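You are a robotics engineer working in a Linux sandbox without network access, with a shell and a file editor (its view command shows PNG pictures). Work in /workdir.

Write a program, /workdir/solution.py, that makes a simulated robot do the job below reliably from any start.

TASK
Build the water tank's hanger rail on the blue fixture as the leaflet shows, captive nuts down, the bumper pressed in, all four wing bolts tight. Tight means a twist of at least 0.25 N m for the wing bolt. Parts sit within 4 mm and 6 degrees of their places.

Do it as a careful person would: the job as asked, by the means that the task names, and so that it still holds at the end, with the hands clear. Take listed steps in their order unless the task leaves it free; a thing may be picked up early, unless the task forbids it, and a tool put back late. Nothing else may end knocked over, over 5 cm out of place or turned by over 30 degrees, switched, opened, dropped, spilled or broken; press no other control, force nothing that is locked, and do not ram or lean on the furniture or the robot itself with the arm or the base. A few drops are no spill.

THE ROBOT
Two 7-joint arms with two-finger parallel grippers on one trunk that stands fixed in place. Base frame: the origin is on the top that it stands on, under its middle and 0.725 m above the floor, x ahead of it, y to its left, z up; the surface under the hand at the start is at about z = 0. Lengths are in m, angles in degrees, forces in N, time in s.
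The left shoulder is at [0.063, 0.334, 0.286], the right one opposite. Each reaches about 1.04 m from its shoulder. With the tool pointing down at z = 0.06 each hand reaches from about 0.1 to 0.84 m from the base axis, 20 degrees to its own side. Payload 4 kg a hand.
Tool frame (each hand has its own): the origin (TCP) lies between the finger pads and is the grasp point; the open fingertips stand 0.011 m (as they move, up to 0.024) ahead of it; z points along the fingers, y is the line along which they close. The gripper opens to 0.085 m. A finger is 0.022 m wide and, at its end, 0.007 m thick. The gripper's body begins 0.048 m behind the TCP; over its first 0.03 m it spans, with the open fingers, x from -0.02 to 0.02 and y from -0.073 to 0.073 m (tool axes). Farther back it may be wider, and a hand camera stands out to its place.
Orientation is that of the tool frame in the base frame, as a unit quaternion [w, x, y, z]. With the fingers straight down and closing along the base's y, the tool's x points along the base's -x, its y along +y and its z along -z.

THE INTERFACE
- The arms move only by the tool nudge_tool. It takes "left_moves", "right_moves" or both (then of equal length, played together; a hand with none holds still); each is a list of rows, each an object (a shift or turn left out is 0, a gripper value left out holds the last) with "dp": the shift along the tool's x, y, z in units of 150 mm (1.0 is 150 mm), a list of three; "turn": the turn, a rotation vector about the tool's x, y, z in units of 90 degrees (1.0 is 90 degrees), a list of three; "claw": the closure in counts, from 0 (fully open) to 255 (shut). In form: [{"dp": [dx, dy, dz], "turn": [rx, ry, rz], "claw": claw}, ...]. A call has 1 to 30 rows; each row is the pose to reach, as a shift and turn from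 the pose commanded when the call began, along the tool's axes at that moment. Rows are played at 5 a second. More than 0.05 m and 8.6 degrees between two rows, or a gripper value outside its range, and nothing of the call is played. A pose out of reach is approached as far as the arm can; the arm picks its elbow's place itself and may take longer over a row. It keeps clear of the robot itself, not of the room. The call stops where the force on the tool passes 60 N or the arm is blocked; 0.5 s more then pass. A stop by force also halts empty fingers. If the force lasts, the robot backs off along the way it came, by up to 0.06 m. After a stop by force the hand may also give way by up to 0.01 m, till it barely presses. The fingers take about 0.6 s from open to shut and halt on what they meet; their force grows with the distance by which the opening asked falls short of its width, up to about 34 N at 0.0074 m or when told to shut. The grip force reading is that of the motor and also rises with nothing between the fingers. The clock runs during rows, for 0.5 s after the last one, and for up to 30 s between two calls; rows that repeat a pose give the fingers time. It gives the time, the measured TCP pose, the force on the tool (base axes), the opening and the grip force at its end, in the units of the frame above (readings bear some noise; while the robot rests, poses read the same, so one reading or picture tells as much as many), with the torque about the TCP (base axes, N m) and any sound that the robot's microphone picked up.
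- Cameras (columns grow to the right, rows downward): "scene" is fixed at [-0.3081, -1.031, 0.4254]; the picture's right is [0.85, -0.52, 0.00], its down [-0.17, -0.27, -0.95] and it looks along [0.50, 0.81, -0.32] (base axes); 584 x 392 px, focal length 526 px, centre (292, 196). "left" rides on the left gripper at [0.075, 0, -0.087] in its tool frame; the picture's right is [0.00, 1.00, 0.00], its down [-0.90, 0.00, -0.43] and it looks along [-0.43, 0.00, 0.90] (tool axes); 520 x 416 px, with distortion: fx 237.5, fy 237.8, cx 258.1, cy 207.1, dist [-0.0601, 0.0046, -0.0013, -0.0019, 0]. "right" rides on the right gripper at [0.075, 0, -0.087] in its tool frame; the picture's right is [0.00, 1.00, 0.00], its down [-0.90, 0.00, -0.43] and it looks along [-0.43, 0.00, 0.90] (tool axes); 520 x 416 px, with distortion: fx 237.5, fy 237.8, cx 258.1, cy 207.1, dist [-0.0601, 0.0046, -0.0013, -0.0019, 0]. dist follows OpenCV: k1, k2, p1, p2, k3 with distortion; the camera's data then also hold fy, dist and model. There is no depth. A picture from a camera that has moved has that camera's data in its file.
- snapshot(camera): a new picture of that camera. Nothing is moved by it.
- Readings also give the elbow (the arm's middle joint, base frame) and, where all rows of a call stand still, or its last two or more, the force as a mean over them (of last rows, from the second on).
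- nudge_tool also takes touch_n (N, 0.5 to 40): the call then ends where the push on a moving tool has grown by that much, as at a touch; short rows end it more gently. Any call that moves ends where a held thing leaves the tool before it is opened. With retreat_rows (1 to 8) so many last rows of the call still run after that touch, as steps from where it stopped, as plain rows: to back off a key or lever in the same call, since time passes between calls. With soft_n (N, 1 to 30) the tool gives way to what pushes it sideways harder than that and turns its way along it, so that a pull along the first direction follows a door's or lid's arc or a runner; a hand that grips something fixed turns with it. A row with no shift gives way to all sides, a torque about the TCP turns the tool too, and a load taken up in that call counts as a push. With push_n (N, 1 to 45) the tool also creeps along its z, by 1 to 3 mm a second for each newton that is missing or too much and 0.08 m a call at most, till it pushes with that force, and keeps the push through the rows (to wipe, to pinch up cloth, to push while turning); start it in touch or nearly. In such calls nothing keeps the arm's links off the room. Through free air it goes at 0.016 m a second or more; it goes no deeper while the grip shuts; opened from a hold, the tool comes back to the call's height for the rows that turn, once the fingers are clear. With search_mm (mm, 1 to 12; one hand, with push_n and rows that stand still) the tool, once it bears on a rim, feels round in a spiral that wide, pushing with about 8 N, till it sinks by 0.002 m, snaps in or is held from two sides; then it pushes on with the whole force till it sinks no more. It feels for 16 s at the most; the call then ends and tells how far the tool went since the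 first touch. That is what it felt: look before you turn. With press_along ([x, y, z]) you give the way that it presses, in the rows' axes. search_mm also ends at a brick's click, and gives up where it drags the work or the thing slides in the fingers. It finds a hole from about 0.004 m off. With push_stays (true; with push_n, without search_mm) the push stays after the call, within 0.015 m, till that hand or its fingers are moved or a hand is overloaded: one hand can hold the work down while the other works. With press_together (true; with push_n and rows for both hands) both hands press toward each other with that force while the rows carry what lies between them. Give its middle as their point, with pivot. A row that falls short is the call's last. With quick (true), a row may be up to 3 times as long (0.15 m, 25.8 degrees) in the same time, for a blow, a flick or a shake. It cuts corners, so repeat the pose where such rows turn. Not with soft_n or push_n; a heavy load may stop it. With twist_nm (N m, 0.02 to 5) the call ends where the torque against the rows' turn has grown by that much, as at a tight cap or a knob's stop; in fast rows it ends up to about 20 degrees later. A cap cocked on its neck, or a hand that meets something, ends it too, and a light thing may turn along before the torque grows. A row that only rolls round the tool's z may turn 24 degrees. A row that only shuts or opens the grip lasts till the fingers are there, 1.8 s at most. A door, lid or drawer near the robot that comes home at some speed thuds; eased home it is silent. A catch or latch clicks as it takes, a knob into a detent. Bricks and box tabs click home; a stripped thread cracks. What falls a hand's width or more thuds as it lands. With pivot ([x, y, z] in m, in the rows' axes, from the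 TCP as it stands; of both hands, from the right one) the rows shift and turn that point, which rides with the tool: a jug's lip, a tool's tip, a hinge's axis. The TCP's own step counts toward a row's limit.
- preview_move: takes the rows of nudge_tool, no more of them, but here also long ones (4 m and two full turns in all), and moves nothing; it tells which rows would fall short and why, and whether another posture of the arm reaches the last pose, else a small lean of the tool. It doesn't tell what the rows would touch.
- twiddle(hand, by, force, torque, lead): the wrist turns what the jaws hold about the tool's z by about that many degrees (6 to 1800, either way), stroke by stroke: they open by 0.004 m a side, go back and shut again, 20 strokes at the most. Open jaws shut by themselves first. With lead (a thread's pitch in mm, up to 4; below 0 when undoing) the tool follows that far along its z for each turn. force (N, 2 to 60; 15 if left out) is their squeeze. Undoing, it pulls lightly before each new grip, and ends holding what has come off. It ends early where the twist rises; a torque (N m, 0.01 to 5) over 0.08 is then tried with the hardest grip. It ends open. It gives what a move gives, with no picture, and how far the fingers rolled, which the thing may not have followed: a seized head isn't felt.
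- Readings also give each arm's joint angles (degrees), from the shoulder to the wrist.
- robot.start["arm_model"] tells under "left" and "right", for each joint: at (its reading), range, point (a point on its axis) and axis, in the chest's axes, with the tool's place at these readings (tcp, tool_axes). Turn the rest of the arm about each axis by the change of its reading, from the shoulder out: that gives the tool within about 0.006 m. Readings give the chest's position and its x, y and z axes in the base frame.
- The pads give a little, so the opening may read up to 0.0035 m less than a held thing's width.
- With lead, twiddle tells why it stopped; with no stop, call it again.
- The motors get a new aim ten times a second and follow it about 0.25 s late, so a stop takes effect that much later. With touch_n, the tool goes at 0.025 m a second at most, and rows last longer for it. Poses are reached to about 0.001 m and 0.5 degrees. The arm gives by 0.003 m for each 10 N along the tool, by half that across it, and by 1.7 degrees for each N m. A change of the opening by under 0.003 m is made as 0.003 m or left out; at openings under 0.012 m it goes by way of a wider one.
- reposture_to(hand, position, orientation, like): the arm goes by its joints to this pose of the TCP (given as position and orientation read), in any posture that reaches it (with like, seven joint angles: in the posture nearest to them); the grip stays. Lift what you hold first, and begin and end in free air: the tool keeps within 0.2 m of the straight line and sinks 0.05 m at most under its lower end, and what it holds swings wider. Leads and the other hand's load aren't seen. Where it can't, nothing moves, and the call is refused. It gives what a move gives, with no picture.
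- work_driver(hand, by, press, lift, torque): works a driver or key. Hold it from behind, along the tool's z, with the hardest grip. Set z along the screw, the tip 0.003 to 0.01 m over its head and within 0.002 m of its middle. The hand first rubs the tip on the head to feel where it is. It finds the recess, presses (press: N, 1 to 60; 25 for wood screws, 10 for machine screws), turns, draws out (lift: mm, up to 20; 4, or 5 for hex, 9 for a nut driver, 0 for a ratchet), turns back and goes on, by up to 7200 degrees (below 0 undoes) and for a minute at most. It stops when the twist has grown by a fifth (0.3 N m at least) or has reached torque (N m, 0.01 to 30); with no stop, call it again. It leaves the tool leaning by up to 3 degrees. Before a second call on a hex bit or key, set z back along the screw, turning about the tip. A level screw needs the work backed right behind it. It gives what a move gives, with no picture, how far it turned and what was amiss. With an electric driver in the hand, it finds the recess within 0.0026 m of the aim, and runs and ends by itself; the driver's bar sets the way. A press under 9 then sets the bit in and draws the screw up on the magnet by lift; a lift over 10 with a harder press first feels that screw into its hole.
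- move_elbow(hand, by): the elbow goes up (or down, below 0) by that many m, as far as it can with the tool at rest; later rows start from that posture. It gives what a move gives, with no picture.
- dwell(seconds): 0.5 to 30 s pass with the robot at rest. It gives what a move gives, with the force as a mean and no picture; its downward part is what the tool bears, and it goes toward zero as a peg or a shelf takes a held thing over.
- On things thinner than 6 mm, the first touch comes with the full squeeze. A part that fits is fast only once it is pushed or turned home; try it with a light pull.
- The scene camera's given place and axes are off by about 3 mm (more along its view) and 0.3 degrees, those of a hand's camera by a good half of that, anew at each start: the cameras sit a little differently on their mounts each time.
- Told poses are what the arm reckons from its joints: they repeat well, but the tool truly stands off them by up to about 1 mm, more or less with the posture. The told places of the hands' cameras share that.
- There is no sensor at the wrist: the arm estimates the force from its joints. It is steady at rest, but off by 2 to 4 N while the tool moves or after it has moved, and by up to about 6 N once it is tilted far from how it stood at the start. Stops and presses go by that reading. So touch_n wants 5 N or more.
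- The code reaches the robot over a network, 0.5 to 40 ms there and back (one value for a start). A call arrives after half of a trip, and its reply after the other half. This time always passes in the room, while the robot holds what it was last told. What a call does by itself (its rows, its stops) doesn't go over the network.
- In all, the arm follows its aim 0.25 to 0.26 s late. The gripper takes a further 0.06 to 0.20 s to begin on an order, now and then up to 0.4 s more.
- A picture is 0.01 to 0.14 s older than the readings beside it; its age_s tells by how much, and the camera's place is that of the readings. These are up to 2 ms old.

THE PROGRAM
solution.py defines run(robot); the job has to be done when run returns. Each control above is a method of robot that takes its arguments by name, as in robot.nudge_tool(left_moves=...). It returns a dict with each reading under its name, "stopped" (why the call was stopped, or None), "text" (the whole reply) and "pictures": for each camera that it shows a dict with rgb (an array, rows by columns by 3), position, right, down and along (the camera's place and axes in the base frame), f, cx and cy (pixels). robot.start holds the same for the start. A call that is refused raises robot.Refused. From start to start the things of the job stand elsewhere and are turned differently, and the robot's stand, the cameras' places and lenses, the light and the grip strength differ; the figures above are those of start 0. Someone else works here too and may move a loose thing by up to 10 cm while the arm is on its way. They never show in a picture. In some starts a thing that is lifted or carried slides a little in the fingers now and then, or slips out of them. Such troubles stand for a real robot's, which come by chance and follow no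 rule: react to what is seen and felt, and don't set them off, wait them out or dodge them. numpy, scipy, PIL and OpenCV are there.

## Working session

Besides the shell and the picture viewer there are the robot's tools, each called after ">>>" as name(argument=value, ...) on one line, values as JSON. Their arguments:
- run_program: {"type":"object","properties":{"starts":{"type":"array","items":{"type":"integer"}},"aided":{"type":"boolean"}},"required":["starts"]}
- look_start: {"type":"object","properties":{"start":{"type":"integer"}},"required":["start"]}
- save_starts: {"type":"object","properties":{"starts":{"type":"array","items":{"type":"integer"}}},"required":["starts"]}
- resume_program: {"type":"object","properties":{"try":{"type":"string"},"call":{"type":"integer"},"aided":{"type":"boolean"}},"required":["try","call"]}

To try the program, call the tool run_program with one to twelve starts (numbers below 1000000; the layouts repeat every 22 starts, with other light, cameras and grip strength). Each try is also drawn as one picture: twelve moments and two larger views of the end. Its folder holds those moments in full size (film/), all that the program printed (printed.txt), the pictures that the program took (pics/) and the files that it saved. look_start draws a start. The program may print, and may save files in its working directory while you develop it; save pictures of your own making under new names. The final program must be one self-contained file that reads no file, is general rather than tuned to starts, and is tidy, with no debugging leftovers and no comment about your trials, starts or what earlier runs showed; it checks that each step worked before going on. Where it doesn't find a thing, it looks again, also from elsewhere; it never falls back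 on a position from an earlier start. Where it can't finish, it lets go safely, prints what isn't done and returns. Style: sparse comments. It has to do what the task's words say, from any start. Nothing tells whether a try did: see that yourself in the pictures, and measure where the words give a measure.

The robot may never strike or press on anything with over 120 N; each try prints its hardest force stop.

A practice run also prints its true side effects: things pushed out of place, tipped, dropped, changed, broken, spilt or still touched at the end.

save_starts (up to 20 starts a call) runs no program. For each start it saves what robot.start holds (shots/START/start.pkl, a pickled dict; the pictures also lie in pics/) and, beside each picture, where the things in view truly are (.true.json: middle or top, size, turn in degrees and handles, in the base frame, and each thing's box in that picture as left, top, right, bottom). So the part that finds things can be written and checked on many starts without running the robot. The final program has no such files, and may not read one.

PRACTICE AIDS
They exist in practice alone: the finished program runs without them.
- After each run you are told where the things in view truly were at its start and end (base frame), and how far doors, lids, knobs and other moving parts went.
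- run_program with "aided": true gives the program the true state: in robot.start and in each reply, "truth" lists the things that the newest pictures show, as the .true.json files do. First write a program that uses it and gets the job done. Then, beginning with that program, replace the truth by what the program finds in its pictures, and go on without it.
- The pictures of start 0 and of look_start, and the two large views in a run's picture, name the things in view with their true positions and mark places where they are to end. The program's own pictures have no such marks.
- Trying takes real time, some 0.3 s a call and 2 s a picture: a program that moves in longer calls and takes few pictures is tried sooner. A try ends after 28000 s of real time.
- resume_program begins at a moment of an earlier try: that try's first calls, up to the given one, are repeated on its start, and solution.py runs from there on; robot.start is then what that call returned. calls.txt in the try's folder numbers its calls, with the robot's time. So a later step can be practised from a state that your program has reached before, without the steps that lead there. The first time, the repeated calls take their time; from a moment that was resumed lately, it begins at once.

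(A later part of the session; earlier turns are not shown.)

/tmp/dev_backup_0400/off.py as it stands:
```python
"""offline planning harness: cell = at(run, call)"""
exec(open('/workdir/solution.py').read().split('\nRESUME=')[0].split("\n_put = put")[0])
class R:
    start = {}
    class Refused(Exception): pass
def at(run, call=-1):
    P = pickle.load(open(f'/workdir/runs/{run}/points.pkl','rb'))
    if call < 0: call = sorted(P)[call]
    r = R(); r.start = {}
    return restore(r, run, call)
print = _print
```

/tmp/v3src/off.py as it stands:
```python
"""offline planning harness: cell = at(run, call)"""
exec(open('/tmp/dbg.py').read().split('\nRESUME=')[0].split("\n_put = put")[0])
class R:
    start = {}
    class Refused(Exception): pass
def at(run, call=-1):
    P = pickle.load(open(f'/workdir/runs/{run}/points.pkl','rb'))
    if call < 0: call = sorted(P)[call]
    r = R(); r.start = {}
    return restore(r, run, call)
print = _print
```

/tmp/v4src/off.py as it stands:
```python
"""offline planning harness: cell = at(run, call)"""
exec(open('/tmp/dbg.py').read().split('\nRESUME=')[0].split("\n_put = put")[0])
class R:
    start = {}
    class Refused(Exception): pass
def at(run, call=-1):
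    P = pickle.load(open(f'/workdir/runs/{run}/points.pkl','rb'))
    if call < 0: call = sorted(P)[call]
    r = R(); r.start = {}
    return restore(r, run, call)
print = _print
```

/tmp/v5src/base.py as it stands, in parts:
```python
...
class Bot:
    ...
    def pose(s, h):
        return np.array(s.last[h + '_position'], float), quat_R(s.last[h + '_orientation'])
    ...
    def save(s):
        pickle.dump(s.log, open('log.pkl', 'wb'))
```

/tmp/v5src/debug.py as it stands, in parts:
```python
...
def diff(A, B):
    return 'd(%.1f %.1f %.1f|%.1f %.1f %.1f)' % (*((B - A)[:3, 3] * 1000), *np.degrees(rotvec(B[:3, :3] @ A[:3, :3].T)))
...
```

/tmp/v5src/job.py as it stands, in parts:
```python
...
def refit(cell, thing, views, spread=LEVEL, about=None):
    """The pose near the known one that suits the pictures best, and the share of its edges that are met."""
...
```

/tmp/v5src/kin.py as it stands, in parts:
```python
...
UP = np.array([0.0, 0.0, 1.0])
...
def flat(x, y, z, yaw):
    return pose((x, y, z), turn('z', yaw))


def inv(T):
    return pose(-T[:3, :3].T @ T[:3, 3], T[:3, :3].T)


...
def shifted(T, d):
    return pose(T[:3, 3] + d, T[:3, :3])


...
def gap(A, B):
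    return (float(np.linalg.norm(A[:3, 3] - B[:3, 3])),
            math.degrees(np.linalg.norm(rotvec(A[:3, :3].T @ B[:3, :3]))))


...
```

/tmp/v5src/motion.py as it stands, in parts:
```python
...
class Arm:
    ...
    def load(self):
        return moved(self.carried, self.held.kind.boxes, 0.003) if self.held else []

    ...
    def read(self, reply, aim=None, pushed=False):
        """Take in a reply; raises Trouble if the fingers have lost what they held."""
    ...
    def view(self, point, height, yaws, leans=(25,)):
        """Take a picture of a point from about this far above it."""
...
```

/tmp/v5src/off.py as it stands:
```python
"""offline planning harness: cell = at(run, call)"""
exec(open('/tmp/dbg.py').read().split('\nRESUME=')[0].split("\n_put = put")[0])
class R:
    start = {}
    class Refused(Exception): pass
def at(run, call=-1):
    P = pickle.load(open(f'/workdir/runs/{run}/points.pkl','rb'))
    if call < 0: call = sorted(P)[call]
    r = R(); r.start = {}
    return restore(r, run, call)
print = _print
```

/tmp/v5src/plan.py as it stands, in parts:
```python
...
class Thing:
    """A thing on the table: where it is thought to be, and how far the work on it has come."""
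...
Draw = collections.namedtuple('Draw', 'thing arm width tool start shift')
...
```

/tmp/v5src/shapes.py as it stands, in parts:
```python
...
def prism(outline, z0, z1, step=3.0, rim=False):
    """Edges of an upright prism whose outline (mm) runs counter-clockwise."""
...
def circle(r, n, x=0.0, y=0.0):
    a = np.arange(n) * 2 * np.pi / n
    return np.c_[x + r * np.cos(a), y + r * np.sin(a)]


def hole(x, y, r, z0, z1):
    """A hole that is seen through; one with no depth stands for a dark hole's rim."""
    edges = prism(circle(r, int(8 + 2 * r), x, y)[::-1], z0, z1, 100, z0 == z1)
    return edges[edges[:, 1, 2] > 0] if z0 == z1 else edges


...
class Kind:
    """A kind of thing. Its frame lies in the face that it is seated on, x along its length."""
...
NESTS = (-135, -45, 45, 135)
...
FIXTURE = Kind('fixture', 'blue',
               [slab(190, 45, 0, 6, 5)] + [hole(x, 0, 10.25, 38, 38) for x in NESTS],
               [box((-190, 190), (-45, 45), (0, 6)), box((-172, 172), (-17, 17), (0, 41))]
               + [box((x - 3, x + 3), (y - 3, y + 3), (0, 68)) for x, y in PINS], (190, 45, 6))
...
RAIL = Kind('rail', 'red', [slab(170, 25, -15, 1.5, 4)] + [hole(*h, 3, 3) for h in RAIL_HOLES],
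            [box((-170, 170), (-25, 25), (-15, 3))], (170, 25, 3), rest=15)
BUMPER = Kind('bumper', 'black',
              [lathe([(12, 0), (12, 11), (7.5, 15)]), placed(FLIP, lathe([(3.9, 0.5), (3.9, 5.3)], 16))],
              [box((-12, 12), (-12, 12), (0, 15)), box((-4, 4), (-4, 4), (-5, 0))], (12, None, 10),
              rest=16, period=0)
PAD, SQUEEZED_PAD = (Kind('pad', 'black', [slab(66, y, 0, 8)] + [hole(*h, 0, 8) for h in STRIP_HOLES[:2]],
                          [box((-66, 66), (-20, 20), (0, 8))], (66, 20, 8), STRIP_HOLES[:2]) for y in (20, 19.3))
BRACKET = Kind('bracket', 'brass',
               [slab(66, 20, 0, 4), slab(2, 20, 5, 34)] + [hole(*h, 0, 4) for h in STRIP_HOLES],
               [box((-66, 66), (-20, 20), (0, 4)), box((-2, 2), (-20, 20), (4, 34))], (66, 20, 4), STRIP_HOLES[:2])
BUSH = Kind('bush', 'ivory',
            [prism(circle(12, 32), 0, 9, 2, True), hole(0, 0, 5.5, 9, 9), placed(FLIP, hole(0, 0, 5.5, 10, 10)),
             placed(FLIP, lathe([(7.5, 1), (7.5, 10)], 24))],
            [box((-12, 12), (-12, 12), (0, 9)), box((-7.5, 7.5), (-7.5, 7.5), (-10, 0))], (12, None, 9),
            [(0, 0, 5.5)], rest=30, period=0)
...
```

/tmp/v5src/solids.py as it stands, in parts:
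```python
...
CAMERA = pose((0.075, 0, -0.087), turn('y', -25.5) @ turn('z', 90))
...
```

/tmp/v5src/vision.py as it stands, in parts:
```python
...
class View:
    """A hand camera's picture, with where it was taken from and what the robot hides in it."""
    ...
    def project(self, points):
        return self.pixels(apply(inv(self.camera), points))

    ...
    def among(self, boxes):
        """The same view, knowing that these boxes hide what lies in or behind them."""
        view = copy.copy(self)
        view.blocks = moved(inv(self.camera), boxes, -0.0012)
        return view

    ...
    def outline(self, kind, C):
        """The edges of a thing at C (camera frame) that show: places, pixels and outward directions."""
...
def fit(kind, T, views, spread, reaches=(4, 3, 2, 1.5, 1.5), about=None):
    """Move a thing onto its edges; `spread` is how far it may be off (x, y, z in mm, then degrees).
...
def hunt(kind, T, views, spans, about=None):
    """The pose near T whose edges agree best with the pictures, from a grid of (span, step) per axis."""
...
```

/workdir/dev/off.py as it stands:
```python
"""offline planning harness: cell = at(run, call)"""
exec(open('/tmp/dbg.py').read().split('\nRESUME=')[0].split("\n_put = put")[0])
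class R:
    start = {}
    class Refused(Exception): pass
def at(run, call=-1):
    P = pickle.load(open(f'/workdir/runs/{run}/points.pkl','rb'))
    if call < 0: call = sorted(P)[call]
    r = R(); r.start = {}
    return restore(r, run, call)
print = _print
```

View /tmp/a.png

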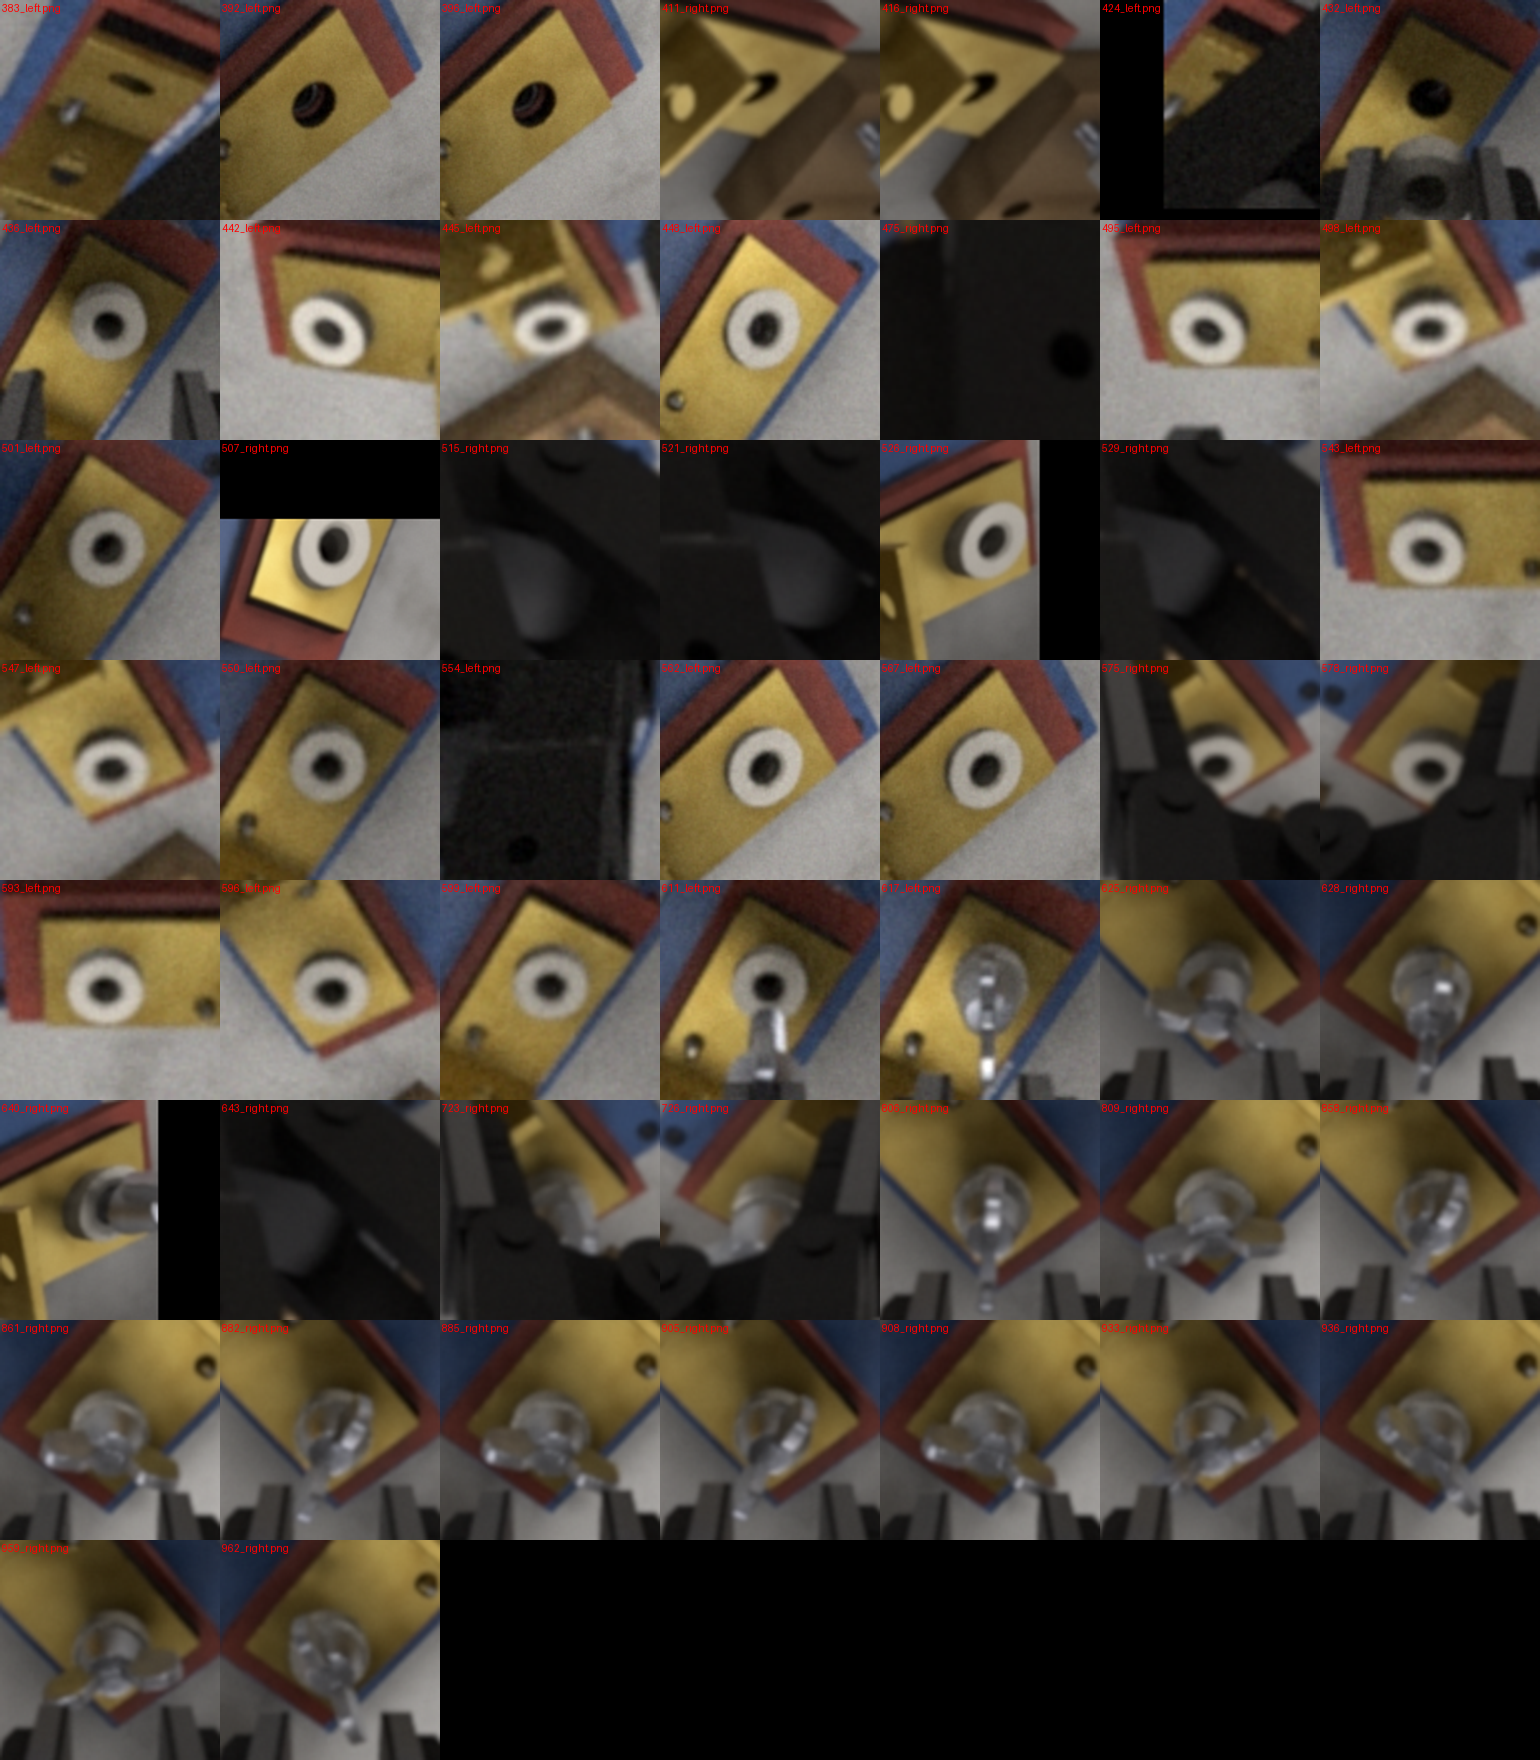

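```bash
cd /workdir && cat dev/vision.py | sed -n 1,215p; cat dev/tloc.py; cat dev/debug.py | sed -n 1,120p
```

```text
# ---------------------------------------------------------------- pictures

BOX_WIRE = np.array([np.roll((t, a, b), k) for t in np.linspace(-1, 1, 9)
                     for a in (-1, 1) for b in (-1, 1) for k in range(3)])


class View:
    """A hand camera's picture, with where it was taken from and what the robot hides in it."""

    def __init__(self, picture, arm):
        rgb = picture['rgb'].astype(np.float32)
        if arm.white is None:
            upper = rgb[:len(rgb) // 2].reshape(-1, 3)
            arm.white = np.median(upper[upper.mean(1) >= np.median(upper.mean(1))], 0)
        self.rgb = rgb / arm.white
        self.soft = cv2.GaussianBlur(2 * self.rgb - self.rgb.mean(2, keepdims=True), (0, 0), 0.6)
        self.field = edge_field(self.soft).astype(np.float32)
        u, _, vt = np.linalg.svd(np.array([picture[k] for k in ('right', 'down', 'along')], float).T)
        self.told = pose(picture['position'], u @ vt)
        self.arm, self.tool = arm, arm.tool
        self.focal = np.array([picture['f'], picture.get('fy', picture['f'])])
        self.centre = np.array([picture['cx'], picture['cy']])
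        self.lens = picture.get('dist', np.zeros(5))
        hidden = self.shade(moved(self.tool, finger_boxes(arm.width), 0.001) + moved(np.eye(4), POLE, 0.004))
        self.clear = np.pad(1 - hidden[3:-3, 3:-3], 3)
        self.blocks = []

    @property
    def camera(self):
        return self.told @ self.arm.mount

    def pixels(self, points):
        """Where points in the camera's frame show."""
        xy = np.clip(points[..., :2] / np.maximum(points[..., 2:], 0.005), -2, 2)
        x, y = xy[..., 0], xy[..., 1]
        k1, k2, p1, p2, k3 = self.lens
        r2 = x * x + y * y
        k = 1 + r2 * (k1 + r2 * (k2 + r2 * k3))
        bent = np.stack([x * k + 2 * p1 * x * y + p2 * (r2 + 2 * x * x),
                         y * k + 2 * p2 * x * y + p1 * (r2 + 2 * y * y)], -1)
        return bent * self.focal + self.centre

    def project(self, points):
        return self.pixels(apply(inv(self.camera), points))

    def shade(self, boxes):
        """Where in the picture these boxes show."""
        mask = np.zeros(self.rgb.shape[:2], np.float32)
        for B, half in boxes:
            wire = apply(inv(self.camera) @ B, BOX_WIRE * half)
            wire = wire[wire[:, 2] > 0.01]
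            if len(wire) > 2:
                cv2.fillConvexPoly(mask, cv2.convexHull(np.round(self.pixels(wire)).astype(np.int32)), 1)
        return mask

    def among(self, boxes):
        """The same view, knowing that these boxes hide what lies in or behind them."""
        view = copy.copy(self)
        view.blocks = moved(inv(self.camera), boxes, -0.0012)
        return view

    @staticmethod
    def pick(image, uv, way=cv2.INTER_LINEAR):
        if not uv.size:
            return np.zeros(uv.shape[:-1] + image.shape[2:])
        grid = uv.reshape(-1, uv.shape[-2], 2).astype(np.float32)
        parts = [cv2.remap(image, grid[k:k + 30000], None, way) for k in range(0, len(grid), 30000)]
        return np.concatenate(parts).reshape(uv.shape[:-1] + image.shape[2:])

    def outline(self, kind, C):
        """The edges of a thing at C (camera frame) that show: places, pixels and outward directions."""
        edges = placed(C, kind.edges)
        first, second = (np.einsum('na,na->n', edges[:, k], edges[:, 0]) < 0 for k in (1, 2))
        shown = np.where(edges[:, 3, 0] > 0, first, first != second) & (edges[:, 0, 2] > 0.03)
        edges, places = edges[shown], kind.edges[shown, 0]
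        own = moved(C, kind.boxes, -0.0015)
        enter, leave = crossings(np.zeros(3), edges[:, 0], *stack(own + self.blocks))
        passed = np.where(np.arange(enter.shape[1]) < len(own), leave, enter)
        shown = ~((enter < leave) & (enter > 0) & (passed < 1)).any(1)
        edges, places = edges[shown], places[shown]
        uv = self.pixels(edges[:, 0])
        along = self.pixels(edges[:, 0] + 0.001 * np.cross(edges[:, 1], edges[:, 2])) - uv
        out = along[:, ::-1] * (1, -1) / (np.linalg.norm(along, axis=1)[:, None] + 1e-9)
        out *= np.sign(((self.pixels(edges[:, 0] + 0.001 * edges[:, 2]) - uv) * out).sum(1))[:, None]
        free = self.pick(self.clear, uv[:, None] + out[:, None] * np.array([[-2], [0], [2]])).min(1, initial=1) > 0.99
        return places[free], uv[free], out[free]

    def match(self, kind, C, reach):
        """For each edge that shows, the nearest strong step in the picture and how much it counts."""
        places, uv, out = self.outline(kind, C)
        offsets = np.arange(-reach - 1, reach + 1.01, 0.5)
        profile = self.pick(self.soft, uv[:, None] + out[:, None] * offsets[:, None], cv2.INTER_CUBIC)
        step = np.linalg.norm(profile[:, 2:] - profile[:, :-2], axis=2)
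        peak = (step[:, 1:-1] >= step[:, :-2]) & (step[:, 1:-1] > step[:, 2:])
        best = (np.sqrt(step[:, 1:-1]) * peak * np.exp(-0.5 * (offsets[2:-2] / reach) ** 2)).argmax(1)
        rows = np.arange(len(best))
        a, b, c = (step[rows, best + k] for k in range(3))
        off = offsets[best + 2] + np.clip(0.25 * (a - c) / np.minimum(a - 2 * b + c, -1e-6), -0.5, 0.5)
        contrast = b / (profile[rows, best + 2].mean(1) + 0.15)
        return places, uv + out * off[:, None], out, peak[rows, best] * ramp(contrast, 0.04, 0.2)

    def plan(self, z, low, high, size):
        """The picture laid flat at height z: colours, where they are seen, and the grid's places."""
        x, y = np.meshgrid(np.arange(low[0], high[0], size), np.arange(low[1], high[1], size))
        places = np.stack([x, y, np.full_like(x, z)], -1)
        uv = self.project(places)
        return self.pick(self.rgb, uv), self.pick(self.clear, uv), places


def fit_edges(kind, views, relate, count, reaches):
    """Fit `count` unknowns, each about 0 +- 1; relate(x) gives the thing in each camera's frame.

    Returns them and the share of the shown edges that were met.
    """
    x = np.zeros(count + 1)
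    for reach in reaches:
        found = [view.match(kind, C, reach) for view, C in zip(views, relate(x[:-1]))]
        trust = np.concatenate([f[3] for f in found])
        if len(trust) < 8:
            return x[:-1], 0.0

        def misses(x):
            return np.concatenate([((view.pixels(apply(C, places)) - uv) * out).sum(1) + 0.3 * x[-1]
                                   for view, C, (places, uv, out, _) in zip(views, relate(x[:-1]), found)])

        miss = misses(x)
        share = min(1.0, 150 / len(trust))
        J = np.stack([(misses(x + 0.01 * e) - miss) / 0.01 for e in np.eye(len(x))], 1)
        step = np.zeros(len(x))
        for _ in range(4):
            weight = share * trust / (1 + ((miss + J @ step) / (0.3 * reach)) ** 2)
            step = -np.linalg.solve(J.T @ (J * weight[:, None]) + np.eye(len(x)), J.T @ (weight * miss) + x)
        x = x + step
    met = np.minimum(1, 2 * trust) * (np.abs(misses(x)) < 0.9)
    return x[:-1], float(met.mean())


def fit(kind, T, views, spread, reaches=(4, 3, 2, 1.5, 1.5), about=None):
    """Move a thing onto its edges; `spread` is how far it may be off (x, y, z in mm, then degrees).

    The spread counts in the thing's own frame, or in the frame `about`.
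    """
    about = T if about is None else about
    scale = np.array(spread) * np.repeat([0.001, np.pi / 180], 3)
    backs, inner = [inv(view.camera) @ about for view in views], inv(about) @ T

    def relate(x):
        D = twist(x * scale) @ inner
        return [back @ D for back in backs]

    x, met = fit_edges(kind, views, relate, 6, reaches)
    return about @ twist(x * scale) @ inner, met


def hunt(kind, T, views, spans, about=None):
    """The pose near T whose edges agree best with the pictures, from a grid of (span, step) per axis."""
    axes = [np.arange(-(span // step), span // step + 1) * step if span else [0.0] for span, step in spans]
    grid = np.array(list(itertools.product(*axes)))
    turns = Rotation.from_rotvec(np.radians(grid[:, 3:])).as_matrix()
    about = T if about is None else about
    inner = inv(about) @ T
    score, total = np.zeros(len(grid)), 0
    for view in views:
        C = inv(view.camera) @ about
        places, _, out = view.outline(kind, C @ inner)
        keep = slice(None, None, len(places) // 90 + 1)
        angle = 2 * np.arctan2(out[keep, 1], out[keep, 0])
        uv = view.pixels(apply(C, apply(inner, places[keep]) @ turns.transpose(0, 2, 1) + grid[:, None, :3] / 1000))
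        field = view.pick(view.field, uv)
        score += ((field[..., 0] * np.cos(angle) + field[..., 1] * np.sin(angle)) * view.pick(view.clear, uv)).sum(1)
        total += len(angle)
    far = np.linalg.norm(grid / np.maximum(np.abs(grid).max(0), 1), axis=1)
    best = np.argmax(score / max(total, 1) - 0.05 * far)
    return about @ pose(grid[best, :3] / 1000, turns[best]) @ inner


@functools.lru_cache(None)
def stencils(kind, size, yaw):
    """Masks for a thing seen from above: its top face, what lies round it, and its edges' directions."""
    hx, hy, _ = kind.face
    mm = 1000 * size
    n = int((math.hypot(hx, hy or 0) + 10) / mm) + 1
    grid = np.stack(np.meshgrid(*[np.arange(-n, n + 1) * mm] * 2), -1) @ turn('z', yaw)[:2, :2]
    x, y = grid[..., 0], grid[..., 1]
    depth = hx - np.hypot(x, y) if hy is None else np.minimum(hx - np.abs(x), hy - np.abs(y))
    for cx, cy, r in kind.holes:
        depth = np.minimum(depth, np.hypot(x - cx, y - cy) - r)
    inside = ramp(depth, 0, 2) * (1 - 0.85 * ramp(depth, 10, 14))
    around = ramp(depth, 0, -2) * ramp(depth, -10, -7)
    band = ramp(np.abs(depth), 1.3 * mm, 0.3 * mm)
    angle = 2 * np.arctan2(*np.gradient(depth))
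    masks = inside / inside.sum(), around / around.sum(), band * np.cos(angle), band * np.sin(angle)
    return [(mask / (1 if k < 2 else band.sum())).astype(np.float32) for k, mask in enumerate(masks)]


def edge_field(rgb):
    """Edges as vectors of twice their direction, up to 1 long."""
    gx, gy = (cv2.Sobel(rgb, cv2.CV_32F, *d) / 8 for d in ((1, 0), (0, 1)))
    field = np.dstack([(gx * gx - gy * gy).sum(2), 2 * (gx * gy).sum(2)])
    size = np.linalg.norm(field, axis=2) + 1e-9
    return field * (ramp(np.sqrt(size) / (rgb.mean(2) + 0.15), 0.02, 0.12) / size)[..., None]


def spot(kind, view, z, low, high, count):
    """The likeliest places of a thing that lies level at height z, as (score, pose)."""
    hx, hy, top = kind.face
    size = float(np.clip(hx / 20000, 0.001, 0.003))
    edge = math.hypot(hx, hy or 0) / 1000 + 0.012
    rgb, seen, places = view.plan(z + top / 1000, np.array(low) - edge, np.array(high) + edge, size)
    both = np.dstack([kind.colour(rgb) * seen, seen]).astype(np.float32)
    field = (edge_field(rgb) * seen[..., None]).astype(np.float32)
    best, best_yaw = np.zeros(seen.shape), np.zeros(seen.shape)
    for yaw in np.arange(0, kind.period or 1, min(6, 360 // hx)):
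exec(open('/workdir/dev/off.py').read())
import time
class FakeArm:
    def __init__(s,name): s.name=name; s.white=None; s.mount=np.eye(4); s.load=[]
def views(run, idx):
    L=pickle.load(open(f'/workdir/runs/{run}/log.pkl','rb')); out=[]
    for i in idx:
        l=L[i]; a=FakeArm(l['cam']); a.tool=l['tool']; a.width=l['width']; a.white=l['white']; a.mount=l['mount']; out.append(View(l['picture'],a))
    return out
for run, call, kind, idx in (('072_start231', 855, BRACKET, (157,158,159)), ('072_start227', 502, BRACKET, (94,95,96)), ('072_start227', 522, PAD, (100,101,102))):
    t0=time.time(); cell=at(run,call); thing=[t for t in cell.of(kind) if t.lost][0]; known=[t for t in cell.things if not t.lost]
    if kind is PAD: known.append(Thing(BRACKET, TB))
    T,met=locate(kind, views(run,idx), known, thing.middle, [thing.T]); TB=T
    print(run, kind.name, fmt(T), np.round(apply(T,kind.middle)*1000), met, time.time()-t0)
    if kind is BRACKET:
        thing.T, thing.lost = T, False
        p = plan_direct(cell,[thing],cell.spare_places(thing)); print(in_the_way(cell,thing), p and (p.arm.name,p.lean,fmt(p.goal)), time.time()-t0)


# ---- development only
import pickle, os, time, traceback
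LOG = []
TRUTHS = []
REAL = []
OUT = []
_print = print
def print(*a):
    OUT.append(' '.join(map(str, a)))
STATE = {'calls': 0, 'reply': None}
def fmt(T): return '(%.1f %.1f %.1f|%.1f t%.1f)' % (*(T[:3, 3] * 1000), yaw_of(T), tilt_of(T))
def diff(A, B):
    return 'd(%.1f %.1f %.1f|%.1f %.1f %.1f)' % (*((B - A)[:3, 3] * 1000), *np.degrees(rotvec(B[:3, :3] @ A[:3, :3].T)))
def truth_near(kind, T):
    c = [t for t in (STATE.get('truth') or []) if kind.name in t['name']]
    if not c: return ''
    mid = np.array([corners(B, h) for B, h in kind.boxes]).reshape(-1, 3)
    mid = apply(T, (mid.min(0) + mid.max(0)) / 2)
    t = min(c, key=lambda t: np.linalg.norm(np.array(t['centre']) - mid))
    return 'truth-est[%.1f %.1f %.1f y%.0f t%d]' % (*((np.array(t['centre']) - mid) * 1000), wrap(t['yaw'] - yaw_of(T), 180), t['tilt'])
def note(what, *a):
    if what == 'refit':
        s = '%s %s %s met %.2f n%d %s' % (a[0].kind.name, fmt(a[1]), diff(a[0].T, a[1]), a[2], a[3], truth_near(a[0].kind, a[1]))
        LOG[-1]['fits'].append((a[0].kind.name, a[1]))
    elif what in ('suspect', 'found'):
        s = '%s %s met %.2f views %d %s' % (a[0].name, fmt(a[1]), a[2], a[3], truth_near(a[0], a[1]))
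        for l in LOG[-a[3]:]: l['fits'].append((a[0].name, a[1]))
    elif what == 'held':
        s = '%s %s met %.2f %s' % (a[0].kind.name, diff(a[3], a[1]), a[2], truth_near(a[0].kind, a[3]))
        LOG[-1]['fits'].append((a[0].kind.name, a[1]))
    elif what in ('plan', 'relay'):
        p = a[1]
        s = '%s %s lean %.0f grip %.0f from %s to %s cost %.1f' % (a[0].kind.name, p.arm.name, p.lean, p.grip.width * 1000, fmt(a[0].T), fmt(p.goal), p.cost)
    else:
        s = ' '.join(fmt(x) if isinstance(x, np.ndarray) and x.shape == (4, 4) else '%.4f' % x if isinstance(x, float) else str(x) for x in a)
    print('* [c%d p%d] %s %s' % (STATE['calls'], len(LOG) - 1, what, s))
class Spy:
    def __init__(s, robot): s.r = robot; s.start = robot.start; s.Refused = robot.Refused
    def __getattr__(s, name):
        f = getattr(s.r, name)
        def call(**k):
            STATE['calls'] += 1; t0 = time.time()
            try: r = f(**k)
            except s.Refused as e:
                STATE['calls'] -= 1; print('  c%d %s REFUSED %s' % (STATE['calls'], name, e)); raise
            REAL.append((STATE['calls'], name, r.get('clock'), time.time() - t0))
            if r.get('truth'):
                STATE['truth'] = r['truth']; TRUTHS.append((STATE['calls'], r['truth']))
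            if 'heard' in r and 'keys' not in STATE: STATE['keys'] = 1; print('  heard key', repr(r['heard']))
            if name in ('snapshot', 'preview_move'): return r
            h = k.get('hand') or ('left' if 'left_moves' in k else 'right' if 'right_moves' in k else None)
            if h:
                opts = {a: (np.round(b, 2).tolist() if not isinstance(b, (str, bool)) else b) for a, b in k.items() if a not in ('left_moves', 'right_moves', 'hand', 'position', 'orientation', 'like', 'press_along')}
                extra = [l for l in r['text'].split('\n') if l.strip() and not l.startswith(('left_', 'right_', 'clock', 'chest', 'left joints', 'right joints'))]
                print('  c%d t%.0f %s %s %s p%s f%s m%s w%.1f g%.0f %s %s' % (STATE['calls'], r['clock'], name[:5], h[0], opts or '', np.round(np.array(r[h + '_position']) * 1000, 1).tolist(), np.round(r[h + '_ft_force'], 0).tolist(), np.round(r[h + '_torque'], 2).tolist(), r[h + '_grip_width'] * 1000, r[h + '_grasp_force'], 'STOP ' + r['stopped'].split('; the commanded')[0] if r['stopped'] else '', '|'.join(l for l in extra if not l.startswith(('stopped in', 'stops so')))[:300]))
            return r
        return call
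def _look(self):
    r = self.robot.snapshot(camera=self.name)
    picture = r['pictures'][self.name]
    view = View(picture, self)
    LOG.append(dict(cam=self.name, picture=picture, tool=self.tool, width=self.width, q=self.joints, mount=self.mount, white=self.white, load=self.load, truth=r.get('truth'), fits=[], call=STATE['calls']))
    return view
Arm.look = _look
KINDS = [FIXTURE, RACK, BOARD, BLOCK, *CARTONS, LEAFLET, PLATE, RAIL, BUMPER, PAD, BRACKET, BUSH, BOLT]
POINTS = {}
def checkpoint(cell):
    POINTS[STATE['calls']] = dict(things=[(KINDS.index(t.kind), {k: v for k, v in vars(t).items() if k not in ('kind', 'slots')}, [(KINDS.index(p), x, y) for p, x, y in t.slots]) for t in cell.things],
        settled=cell.settled, reviewed=[KINDS.index(k) for k in cell.reviewed], arms=[dict(mount=a.mount, white=a.white, parked=a.parked, rest=a.rest) for a in cell.arms], model=cell.robot.start['arm_model'], reply={k: v for k, v in cell.reply.items() if k != 'pictures'})
    POINTS[STATE['calls']] = copy.deepcopy(POINTS[STATE['calls']])
    print('* checkpoint', STATE['calls'])
def restore(robot, folder, call):
    P = pickle.load(open('/workdir/runs/%s/points.pkl' % folder, 'rb'))[call]
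    robot.start = {**P['reply'], **robot.start, 'arm_model': P['model']}
    STATE['calls'] = call
    cell = Cell(robot)
    for k, d, slots in P['things']:
        t = Thing(KINDS[k], d['T']); vars(t).update(d); cell.things.append(t); t.slots = [(KINDS[p], x, y) for p, x, y in slots]
    cell.fixture = cell.of(FIXTURE)[0]
    cell.settled = P.get('settled', False); cell.reviewed = {KINDS[k] for k in P.get('reviewed', [])}
    for a, d in zip(cell.arms, P['arms']): vars(a).update(d)
    return cell
_run = run
RESUME = None
def resumed(cell):
    try: build(cell)
    except (Stuck, Trouble) as why: print('Stopped:', why)
    for action, arm in itertools.product((let_go, Arm.park), cell.arms): action(arm)
    print(left_undone(cell))
def run(robot):
    robot = Spy(robot)
    try:
        if RESUME and robot.start['clock'] > 100: resumed(restore(robot, *RESUME))
        else: _run(robot)
    except Exception:
        print(traceback.format_exc())
    finally:
        _print(([o for o in OUT if o.startswith('Stopped')] + OUT[-1:])[0][-160:])
        open('out.txt', 'w').write('\n'.join(OUT) + '\n')
        pickle.dump(LOG, open('log.pkl', 'wb')); pickle.dump(POINTS, open('points.pkl', 'wb')); pickle.dump(TRUTHS, open('truths.pkl', 'wb')); pickle.dump(REAL, open('real.pkl', 'wb'))
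```

```bash
cd /workdir && grep -n "def seen_by" -A22 dev/cell.py; grep -n "def views_round" -A25 dev/cell.py; grep -n "def over_stack" -A8 dev/*.py | head -20; grep -n "^BUSH" -A6 dev/shapes.py; grep -n "def locate" -A60 dev/search.py
```

```text
60:    def seen_by(self, view, thing):
61-        """The view, told what may hide this thing."""
62-        hand = view.arm.other
63-        return view.among([b for other in self.things if other.T is not thing.T and gap(other.T, thing.T)[0] < 0.22
64-                           for b in other.boxes] + moved(hand.tool, finger_boxes(hand.width), 0.001))
65-
66-    def nearest_arm(self, point):
67-        return min(self.arms, key=lambda arm: np.linalg.norm(arm.chain.shoulder[:2] - point[:2]))
68-
69-    def area(self):
70-        y = self.fixture.T[1, 3]
71-        return np.array([-0.02, y - 0.58]), np.array([0.48, y + 0.58])
72-
73-    def find(self, kind, views, count, low, high, z=None):
74-        """Add up to `count` things of a kind that lie level in these pictures and aren't known yet."""
75-        found = []
76-        for view in views:
77-            for score, T in spot(kind, view, kind.rest if z is None else z, low, high, count + 2):
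78-                T, met = fit(kind, T, [view], LEVEL if kind.period else LEVEL[:5] + (0,))
79-                if score > 0.42 and met > kind.least:
80-                    found.append((score + met - np.linalg.norm(T[:3, 3] - view.camera[:3, 3]), T))
81-        new = []
82-        for _, T in sorted(found, key=lambda f: -f[0]):
164:    def views_round(self, point, far):
165-        """Slanted pictures of a point from up to three sides."""
166-        first, views = self.nearest_arm(point), []
167-        for arm in (first, first.other):
168-            if len(views) < 2:
169-                arm.other.park()
170-                arm.rise()
171-                arm.jaws(0.085)
172-                for yaw in (180, 60, 300, 120, 240, 0):
173-                    with contextlib.suppress(Trouble):
174-                        if len(views) < 3:
175-                            views.append(arm.view(point, far, (yaw,), (-5, 5, 15, 25)))
176-        if not views:
177-            raise Trouble('a place could not be looked at')
178-        return views
179-
180-    def fill(self, kind):
181-        """Look closely at the rack or the board and add the parts that it holds."""
182-        holder = self.of(kind)[0]
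183-        view = self.any_view(holder.T[:3, 3] + np.array([0, 0, 0.03]), 0.3)
184-        holder.T = fit(kind, holder.T, [view], LEVEL, (6, 4, 3, 2, 1.5))[0]
185-        if kind is RACK:
186-            slots = [(PLATE, x, y) for x in (-45, 45) for y in (-40, 40)]
187-        else:
188-            def ivory(side):
189-                ring = [apply(holder.T, np.c_[circle(9, 8, x, 31 * side), np.full(8, 39)] / 1000) for x in SLOTS]
dev/search.py:95:def over_stack(fixture, point):
dev/search.py-96-    x, y, z = apply(inv(fixture.T), point)
dev/search.py-97-    return abs(x) < 0.18 and abs(y) < 0.035 and 0.047 < z < 0.1
dev/search.py-98-
dev/search.py-99-
dev/search.py-100-def borne(kind, T, things):
dev/search.py-101-    """Whether the table or a known thing lies right under a part; on the stack, it may rest on one that has moved."""
dev/search.py-102-    if kind.lowest(T) < 0.004:
dev/search.py-103-        return kind.lowest(T) > -0.005
150:BUSH = Kind('bush', 'ivory',
151-            [prism(circle(12, 32), 0, 9, 2, True), hole(0, 0, 5.5, 9, 9), placed(FLIP, hole(0, 0, 5.5, 10, 10)),
152-             placed(FLIP, lathe([(7.5, 1), (7.5, 10)], 24))],
153-            [box((-12, 12), (-12, 12), (0, 9)), box((-7.5, 7.5), (-7.5, 7.5), (-10, 0))], (12, None, 9),
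154-            [(0, 0, 5.5)], rest=30, period=0)
155-BOLT = Kind('wing bolt', 'grey',
156-            [lathe([(4, -35), (4, -1)]), lathe([(8.8, 0), (7, 14.5)], rim=True), WING_EDGES,
156:def locate(kind, views, things, middle, guesses=()):
157-    """The pose near a place that the pictures bear out best, other than that of a known part, and how well."""
158-    views = [view.among([b for t in things for b in t.boxes if gap(t.T, pose(middle))[0] < 0.25]) for view in views]
159-    known = [apply(t.T, kind.middle) for t in things if t.kind is kind]
160-
161-    def merit(T):
162-        return evidence(kind, T, views) * allowance(kind, T, things)
163-
164-    poses = [fit_free(kind, T, views) for T in [*guesses, *ways_to_lie(kind, views, middle, known, 30)]]
165-    fits = [(T, merit(T)) for T in poses if borne(kind, T, things)
166-            and all(np.linalg.norm(apply(T, kind.middle) - p) > 0.012 for p in known)]
167-    T, met = max(fits, key=lambda f: f[1], default=(pose(middle), 0))
168-    if abs(T[2, 2]) > 0.96:
169-        level = flat(*apply(T, kind.middle), yaw_of(T)) @ (np.eye(4) if T[2, 2] > 0 else FLIP) @ pose(-kind.middle)
170-        raised = kind.lowest(level) > 0.004
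171-        level = level if raised else shifted(level, -kind.lowest(level) * UP)
172-        level = fit(kind, level, views, (2, 2, 2 * raised, 0, 0, 3 * bool(kind.period)))[0]
173-        if merit(level) > met - 0.04:
174-            T, met = level, max(met, merit(level))
175-    return right_way_up(T, views) if kind is PAD else T, met
```

```bash
cd /workdir && cat > dev/tbush.py <<'E'
exec(open('/workdir/dev/off.py').read())
import glob, json, sys
from PIL import Image
class FakeArm:
    def __init__(s,name): s.name=name; s.white=None; s.mount=np.eye(4); s.load=[]
def pic(run,n):
    f=glob.glob(f'/workdir/runs/{run}/pics/{n:03d}_*.png')[0]
    c=json.load(open(f[:-3]+'json')); c['rgb']=np.array(Image.open(f).convert('RGB'))
    a=FakeArm('x'); u,_,vt=np.linalg.svd(np.array([c[k] for k in ('right','down','along')],float).T)
    a.tool=pose(c['position'],u@vt)@inv(CAMERA); a.width=0.085
    return View(c,a)
class C:
    def seen_by(s,view,thing): return view.among([b for o in s.things if o.T is not thing.T and gap(o.T,thing.T)[0]<0.22 for b in o.boxes])
note=lambda *a:None
F=flat(0.21,0.215,0,-90); cell=C()
cell.things=[Thing(FIXTURE,F),Thing(RAIL,F@pose((0,0,.046))),Thing(BUMPER,F@pose((0,0,.049)))]+[Thing(k,F@pose((x,0,z))) for k,z in((PAD,.049),(BRACKET,.057)) for x in(-.09,.09)]
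bushes=[Thing(BUSH,F@pose((x/1000,0,.061))) for x in NESTS]; cell.things+=bushes
for tri in ((436,),(442,445,448),(495,498,501),(543,547,550),(593,596,599)):
    views=[pic('074_start236',n) for n in tri]
    for b in bushes[::-1][:4 if tri[0]>450 else 1]:
        out=[]
        for dz in (0,0.006,0.011):
            t=Thing(BUSH,b.T); keep=b.T; b.T=shifted(keep,dz*UP)
            T,met=refit(cell,b,views,(2,2,1.5,6,6,2),pose(b.middle)); b.T=keep
            out.append('%s %.2f'%(diff(keep,T),met))
        print(tri[0],round(b.T[1,3],3),' | '.join(out))
E
python3 dev/tbush.py
```

```text
436 0.08 d(1.6 -0.7 -0.9|-1.2 -0.2 0.0) 0.88 | d(1.1 -1.9 5.4|4.7 9.3 -0.3) 0.41 | d(0.8 -1.5 10.7|-5.4 -3.5 0.0) 0.34
442 0.08 d(0.0 -0.5 0.8|1.7 0.1 0.0) 0.64 | d(0.0 -0.3 1.8|0.8 -2.1 0.0) 0.61 | d(-0.3 -0.3 10.2|1.3 -1.3 0.0) 0.34
495 0.08 d(0.1 0.5 -0.8|1.7 2.1 0.0) 0.58 | d(-0.8 -0.2 6.2|-3.9 -9.8 -0.3) 0.50 | d(-0.7 -0.9 10.0|-7.7 3.5 0.0) 0.38
495 0.17 d(-0.1 -0.1 -0.9|0.4 1.4 0.0) 0.52 | d(0.4 2.3 4.8|-3.7 1.5 -0.0) 0.55 | d(-0.2 -0.8 9.8|1.1 -2.5 0.0) 0.36
495 0.26 d(-0.9 0.2 -0.6|1.3 0.9 0.0) 0.57 | d(1.3 0.3 5.8|-1.7 -2.6 0.0) 0.57 | d(1.3 0.2 7.1|-1.2 -1.8 0.0) 0.50
495 0.35 d(0.6 -0.6 0.7|12.7 -5.8 -0.0) 0.49 | d(0.5 -1.8 6.1|5.6 1.7 0.0) 0.54 | d(-0.4 1.4 10.3|2.5 2.2 0.0) 0.43
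543 0.08 d(0.7 -0.8 -0.9|-1.1 1.9 -0.0) 0.58 | d(-1.0 -0.8 5.8|0.6 -8.8 -0.0) 0.56 | d(-0.1 -0.5 9.8|-5.4 -3.5 0.0) 0.36
543 0.17 d(-0.5 0.1 -0.8|2.1 0.3 0.0) 0.53 | d(0.8 1.6 5.2|0.2 -0.3 0.0) 0.55 | d(-0.3 0.3 7.2|-4.7 6.1 0.0) 0.46
543 0.26 d(-0.0 -1.4 2.7|4.9 7.9 0.0) 0.62 | d(-0.1 -1.3 4.4|5.2 7.0 0.0) 0.62 | d(0.1 -1.3 9.7|0.6 8.0 -0.1) 0.44
543 0.35 d(0.1 -2.9 0.1|6.5 -4.4 0.0) 0.69 | d(0.9 -0.8 5.5|4.3 -2.5 0.0) 0.41 | d(-0.1 0.5 11.2|1.9 -1.7 -0.0) 0.41
593 0.08 d(-0.2 -0.6 -1.2|0.6 1.1 -0.0) 0.62 | d(0.3 1.6 4.9|-4.5 2.9 -0.0) 0.50 | d(-0.2 -1.5 9.7|1.9 -3.7 0.0) 0.37
593 0.17 d(0.4 -1.1 -1.4|1.9 7.6 -0.1) 0.59 | d(1.2 -0.8 4.0|-0.4 1.7 0.0) 0.50 | d(0.3 0.2 10.2|0.2 -0.4 0.0) 0.46
593 0.26 d(-0.6 -2.3 2.4|2.5 2.0 0.0) 0.57 | d(-0.1 -2.5 5.1|7.1 2.9 -0.2) 0.57 | d(0.6 -3.3 11.1|-1.6 9.4 -0.1) 0.49
593 0.35 d(0.4 -2.7 0.5|8.5 -7.3 0.3) 0.66 | d(0.3 -0.7 5.7|-0.9 1.7 0.0) 0.61 | d(-1.1 -0.4 10.9|9.8 -8.6 -0.1) 0.68
```

```bash
cd /workdir && cat > dev/tbush2.py <<'E'
exec(open('/workdir/dev/tbush.py').read().split('for tri in')[0])
from PIL import ImageDraw
TOP=Kind('top','ivory',[hole(0,0,5.5,9,9)]+[e[(e[:,1,2]>0.9)] for e in [prism(circle(12,32),0,9,2,True)]],BUSH.boxes,(12,None,9),period=0)
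tiles=[]
for tri in ((442,445,448),(495,498,501),(543,547,550),(593,596,599)):
    views=[pic('074_start236',n) for n in tri]
    for b in bushes[::-1][:4 if tri[0]>450 else 1]:
        vs=[cell.seen_by(v,b) for v in views]
        T=hunt(TOP,b.T@pose((0,0,.004)),vs,[(3,1),(3,1),(8,1),(0,0),(0,0),(0,0)])
        T,met=fit(TOP,T,vs,(1,1,2,1,1,0),(2,1.5,1.5))
        print(tri[0],round(b.T[1,3],3),diff(b.T,T),'%.2f'%met)
        if tri[0]==495 or tri[0]==593:
          for v in vs:
            u=v.project(b.T[:3,3]+(0,0,.005)); h=22
            im=Image.fromarray(np.clip(v.rgb*190,0,255).astype('uint8')).crop((int(u[0]-h),int(u[1]-h),int(u[0])+h,int(u[1])+h)).resize((264,264),Image.BICUBIC)
            d=ImageDraw.Draw(im)
            for p in v.outline(BUSH,inv(v.camera)@b.T)[1]:
                q=(p-(int(u[0]-h),int(u[1]-h))+.5)*6; d.point(tuple(q),fill='red'); d.ellipse((q[0]-1,q[1]-1,q[0]+1,q[1]+1),fill='red')
            d.text((2,2),f'{tri[0]} y{b.T[1,3]:.3f}',fill='cyan'); tiles.append(im)
o=Image.new('RGB',(264*6,264*4))
for k,t in enumerate(tiles): o.paste(t,(264*(k%3+3*(k//12)),264*(k%12//3)))
o.save('/tmp/a.png')
E
python3 dev/tbush2.py
```

```text
442 0.08 d(1.7 0.4 -1.7|-0.1 0.1 0.0) 0.65
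495 0.08 d(1.1 0.1 -1.5|-0.2 0.0 0.0) 0.57
495 0.17 d(0.2 -0.8 -1.3|0.0 0.1 0.0) 0.48
495 0.26 d(-0.1 -0.7 -1.3|-0.0 -0.0 0.0) 0.48
495 0.35 d(0.8 -1.8 -3.3|0.2 -0.1 0.0) 0.62
543 0.08 d(0.9 -0.6 -1.2|-0.1 0.1 0.0) 0.62
543 0.17 d(-0.1 -1.1 -1.3|-0.1 0.1 0.0) 0.52
543 0.26 d(-0.0 -1.5 -3.4|0.2 -0.0 0.0) 0.63
543 0.35 d(0.3 -2.1 -2.5|0.1 0.0 0.0) 0.63
593 0.08 d(-0.1 -0.8 -1.7|-0.0 0.0 0.0) 0.63
593 0.17 d(0.1 -1.7 -3.1|-0.1 -0.1 0.0) 0.54
593 0.26 d(-0.9 -3.3 -1.9|0.4 0.1 0.0) 0.54
593 0.35 d(3.3 -0.1 -3.7|0.0 0.0 0.0) 0.70
```

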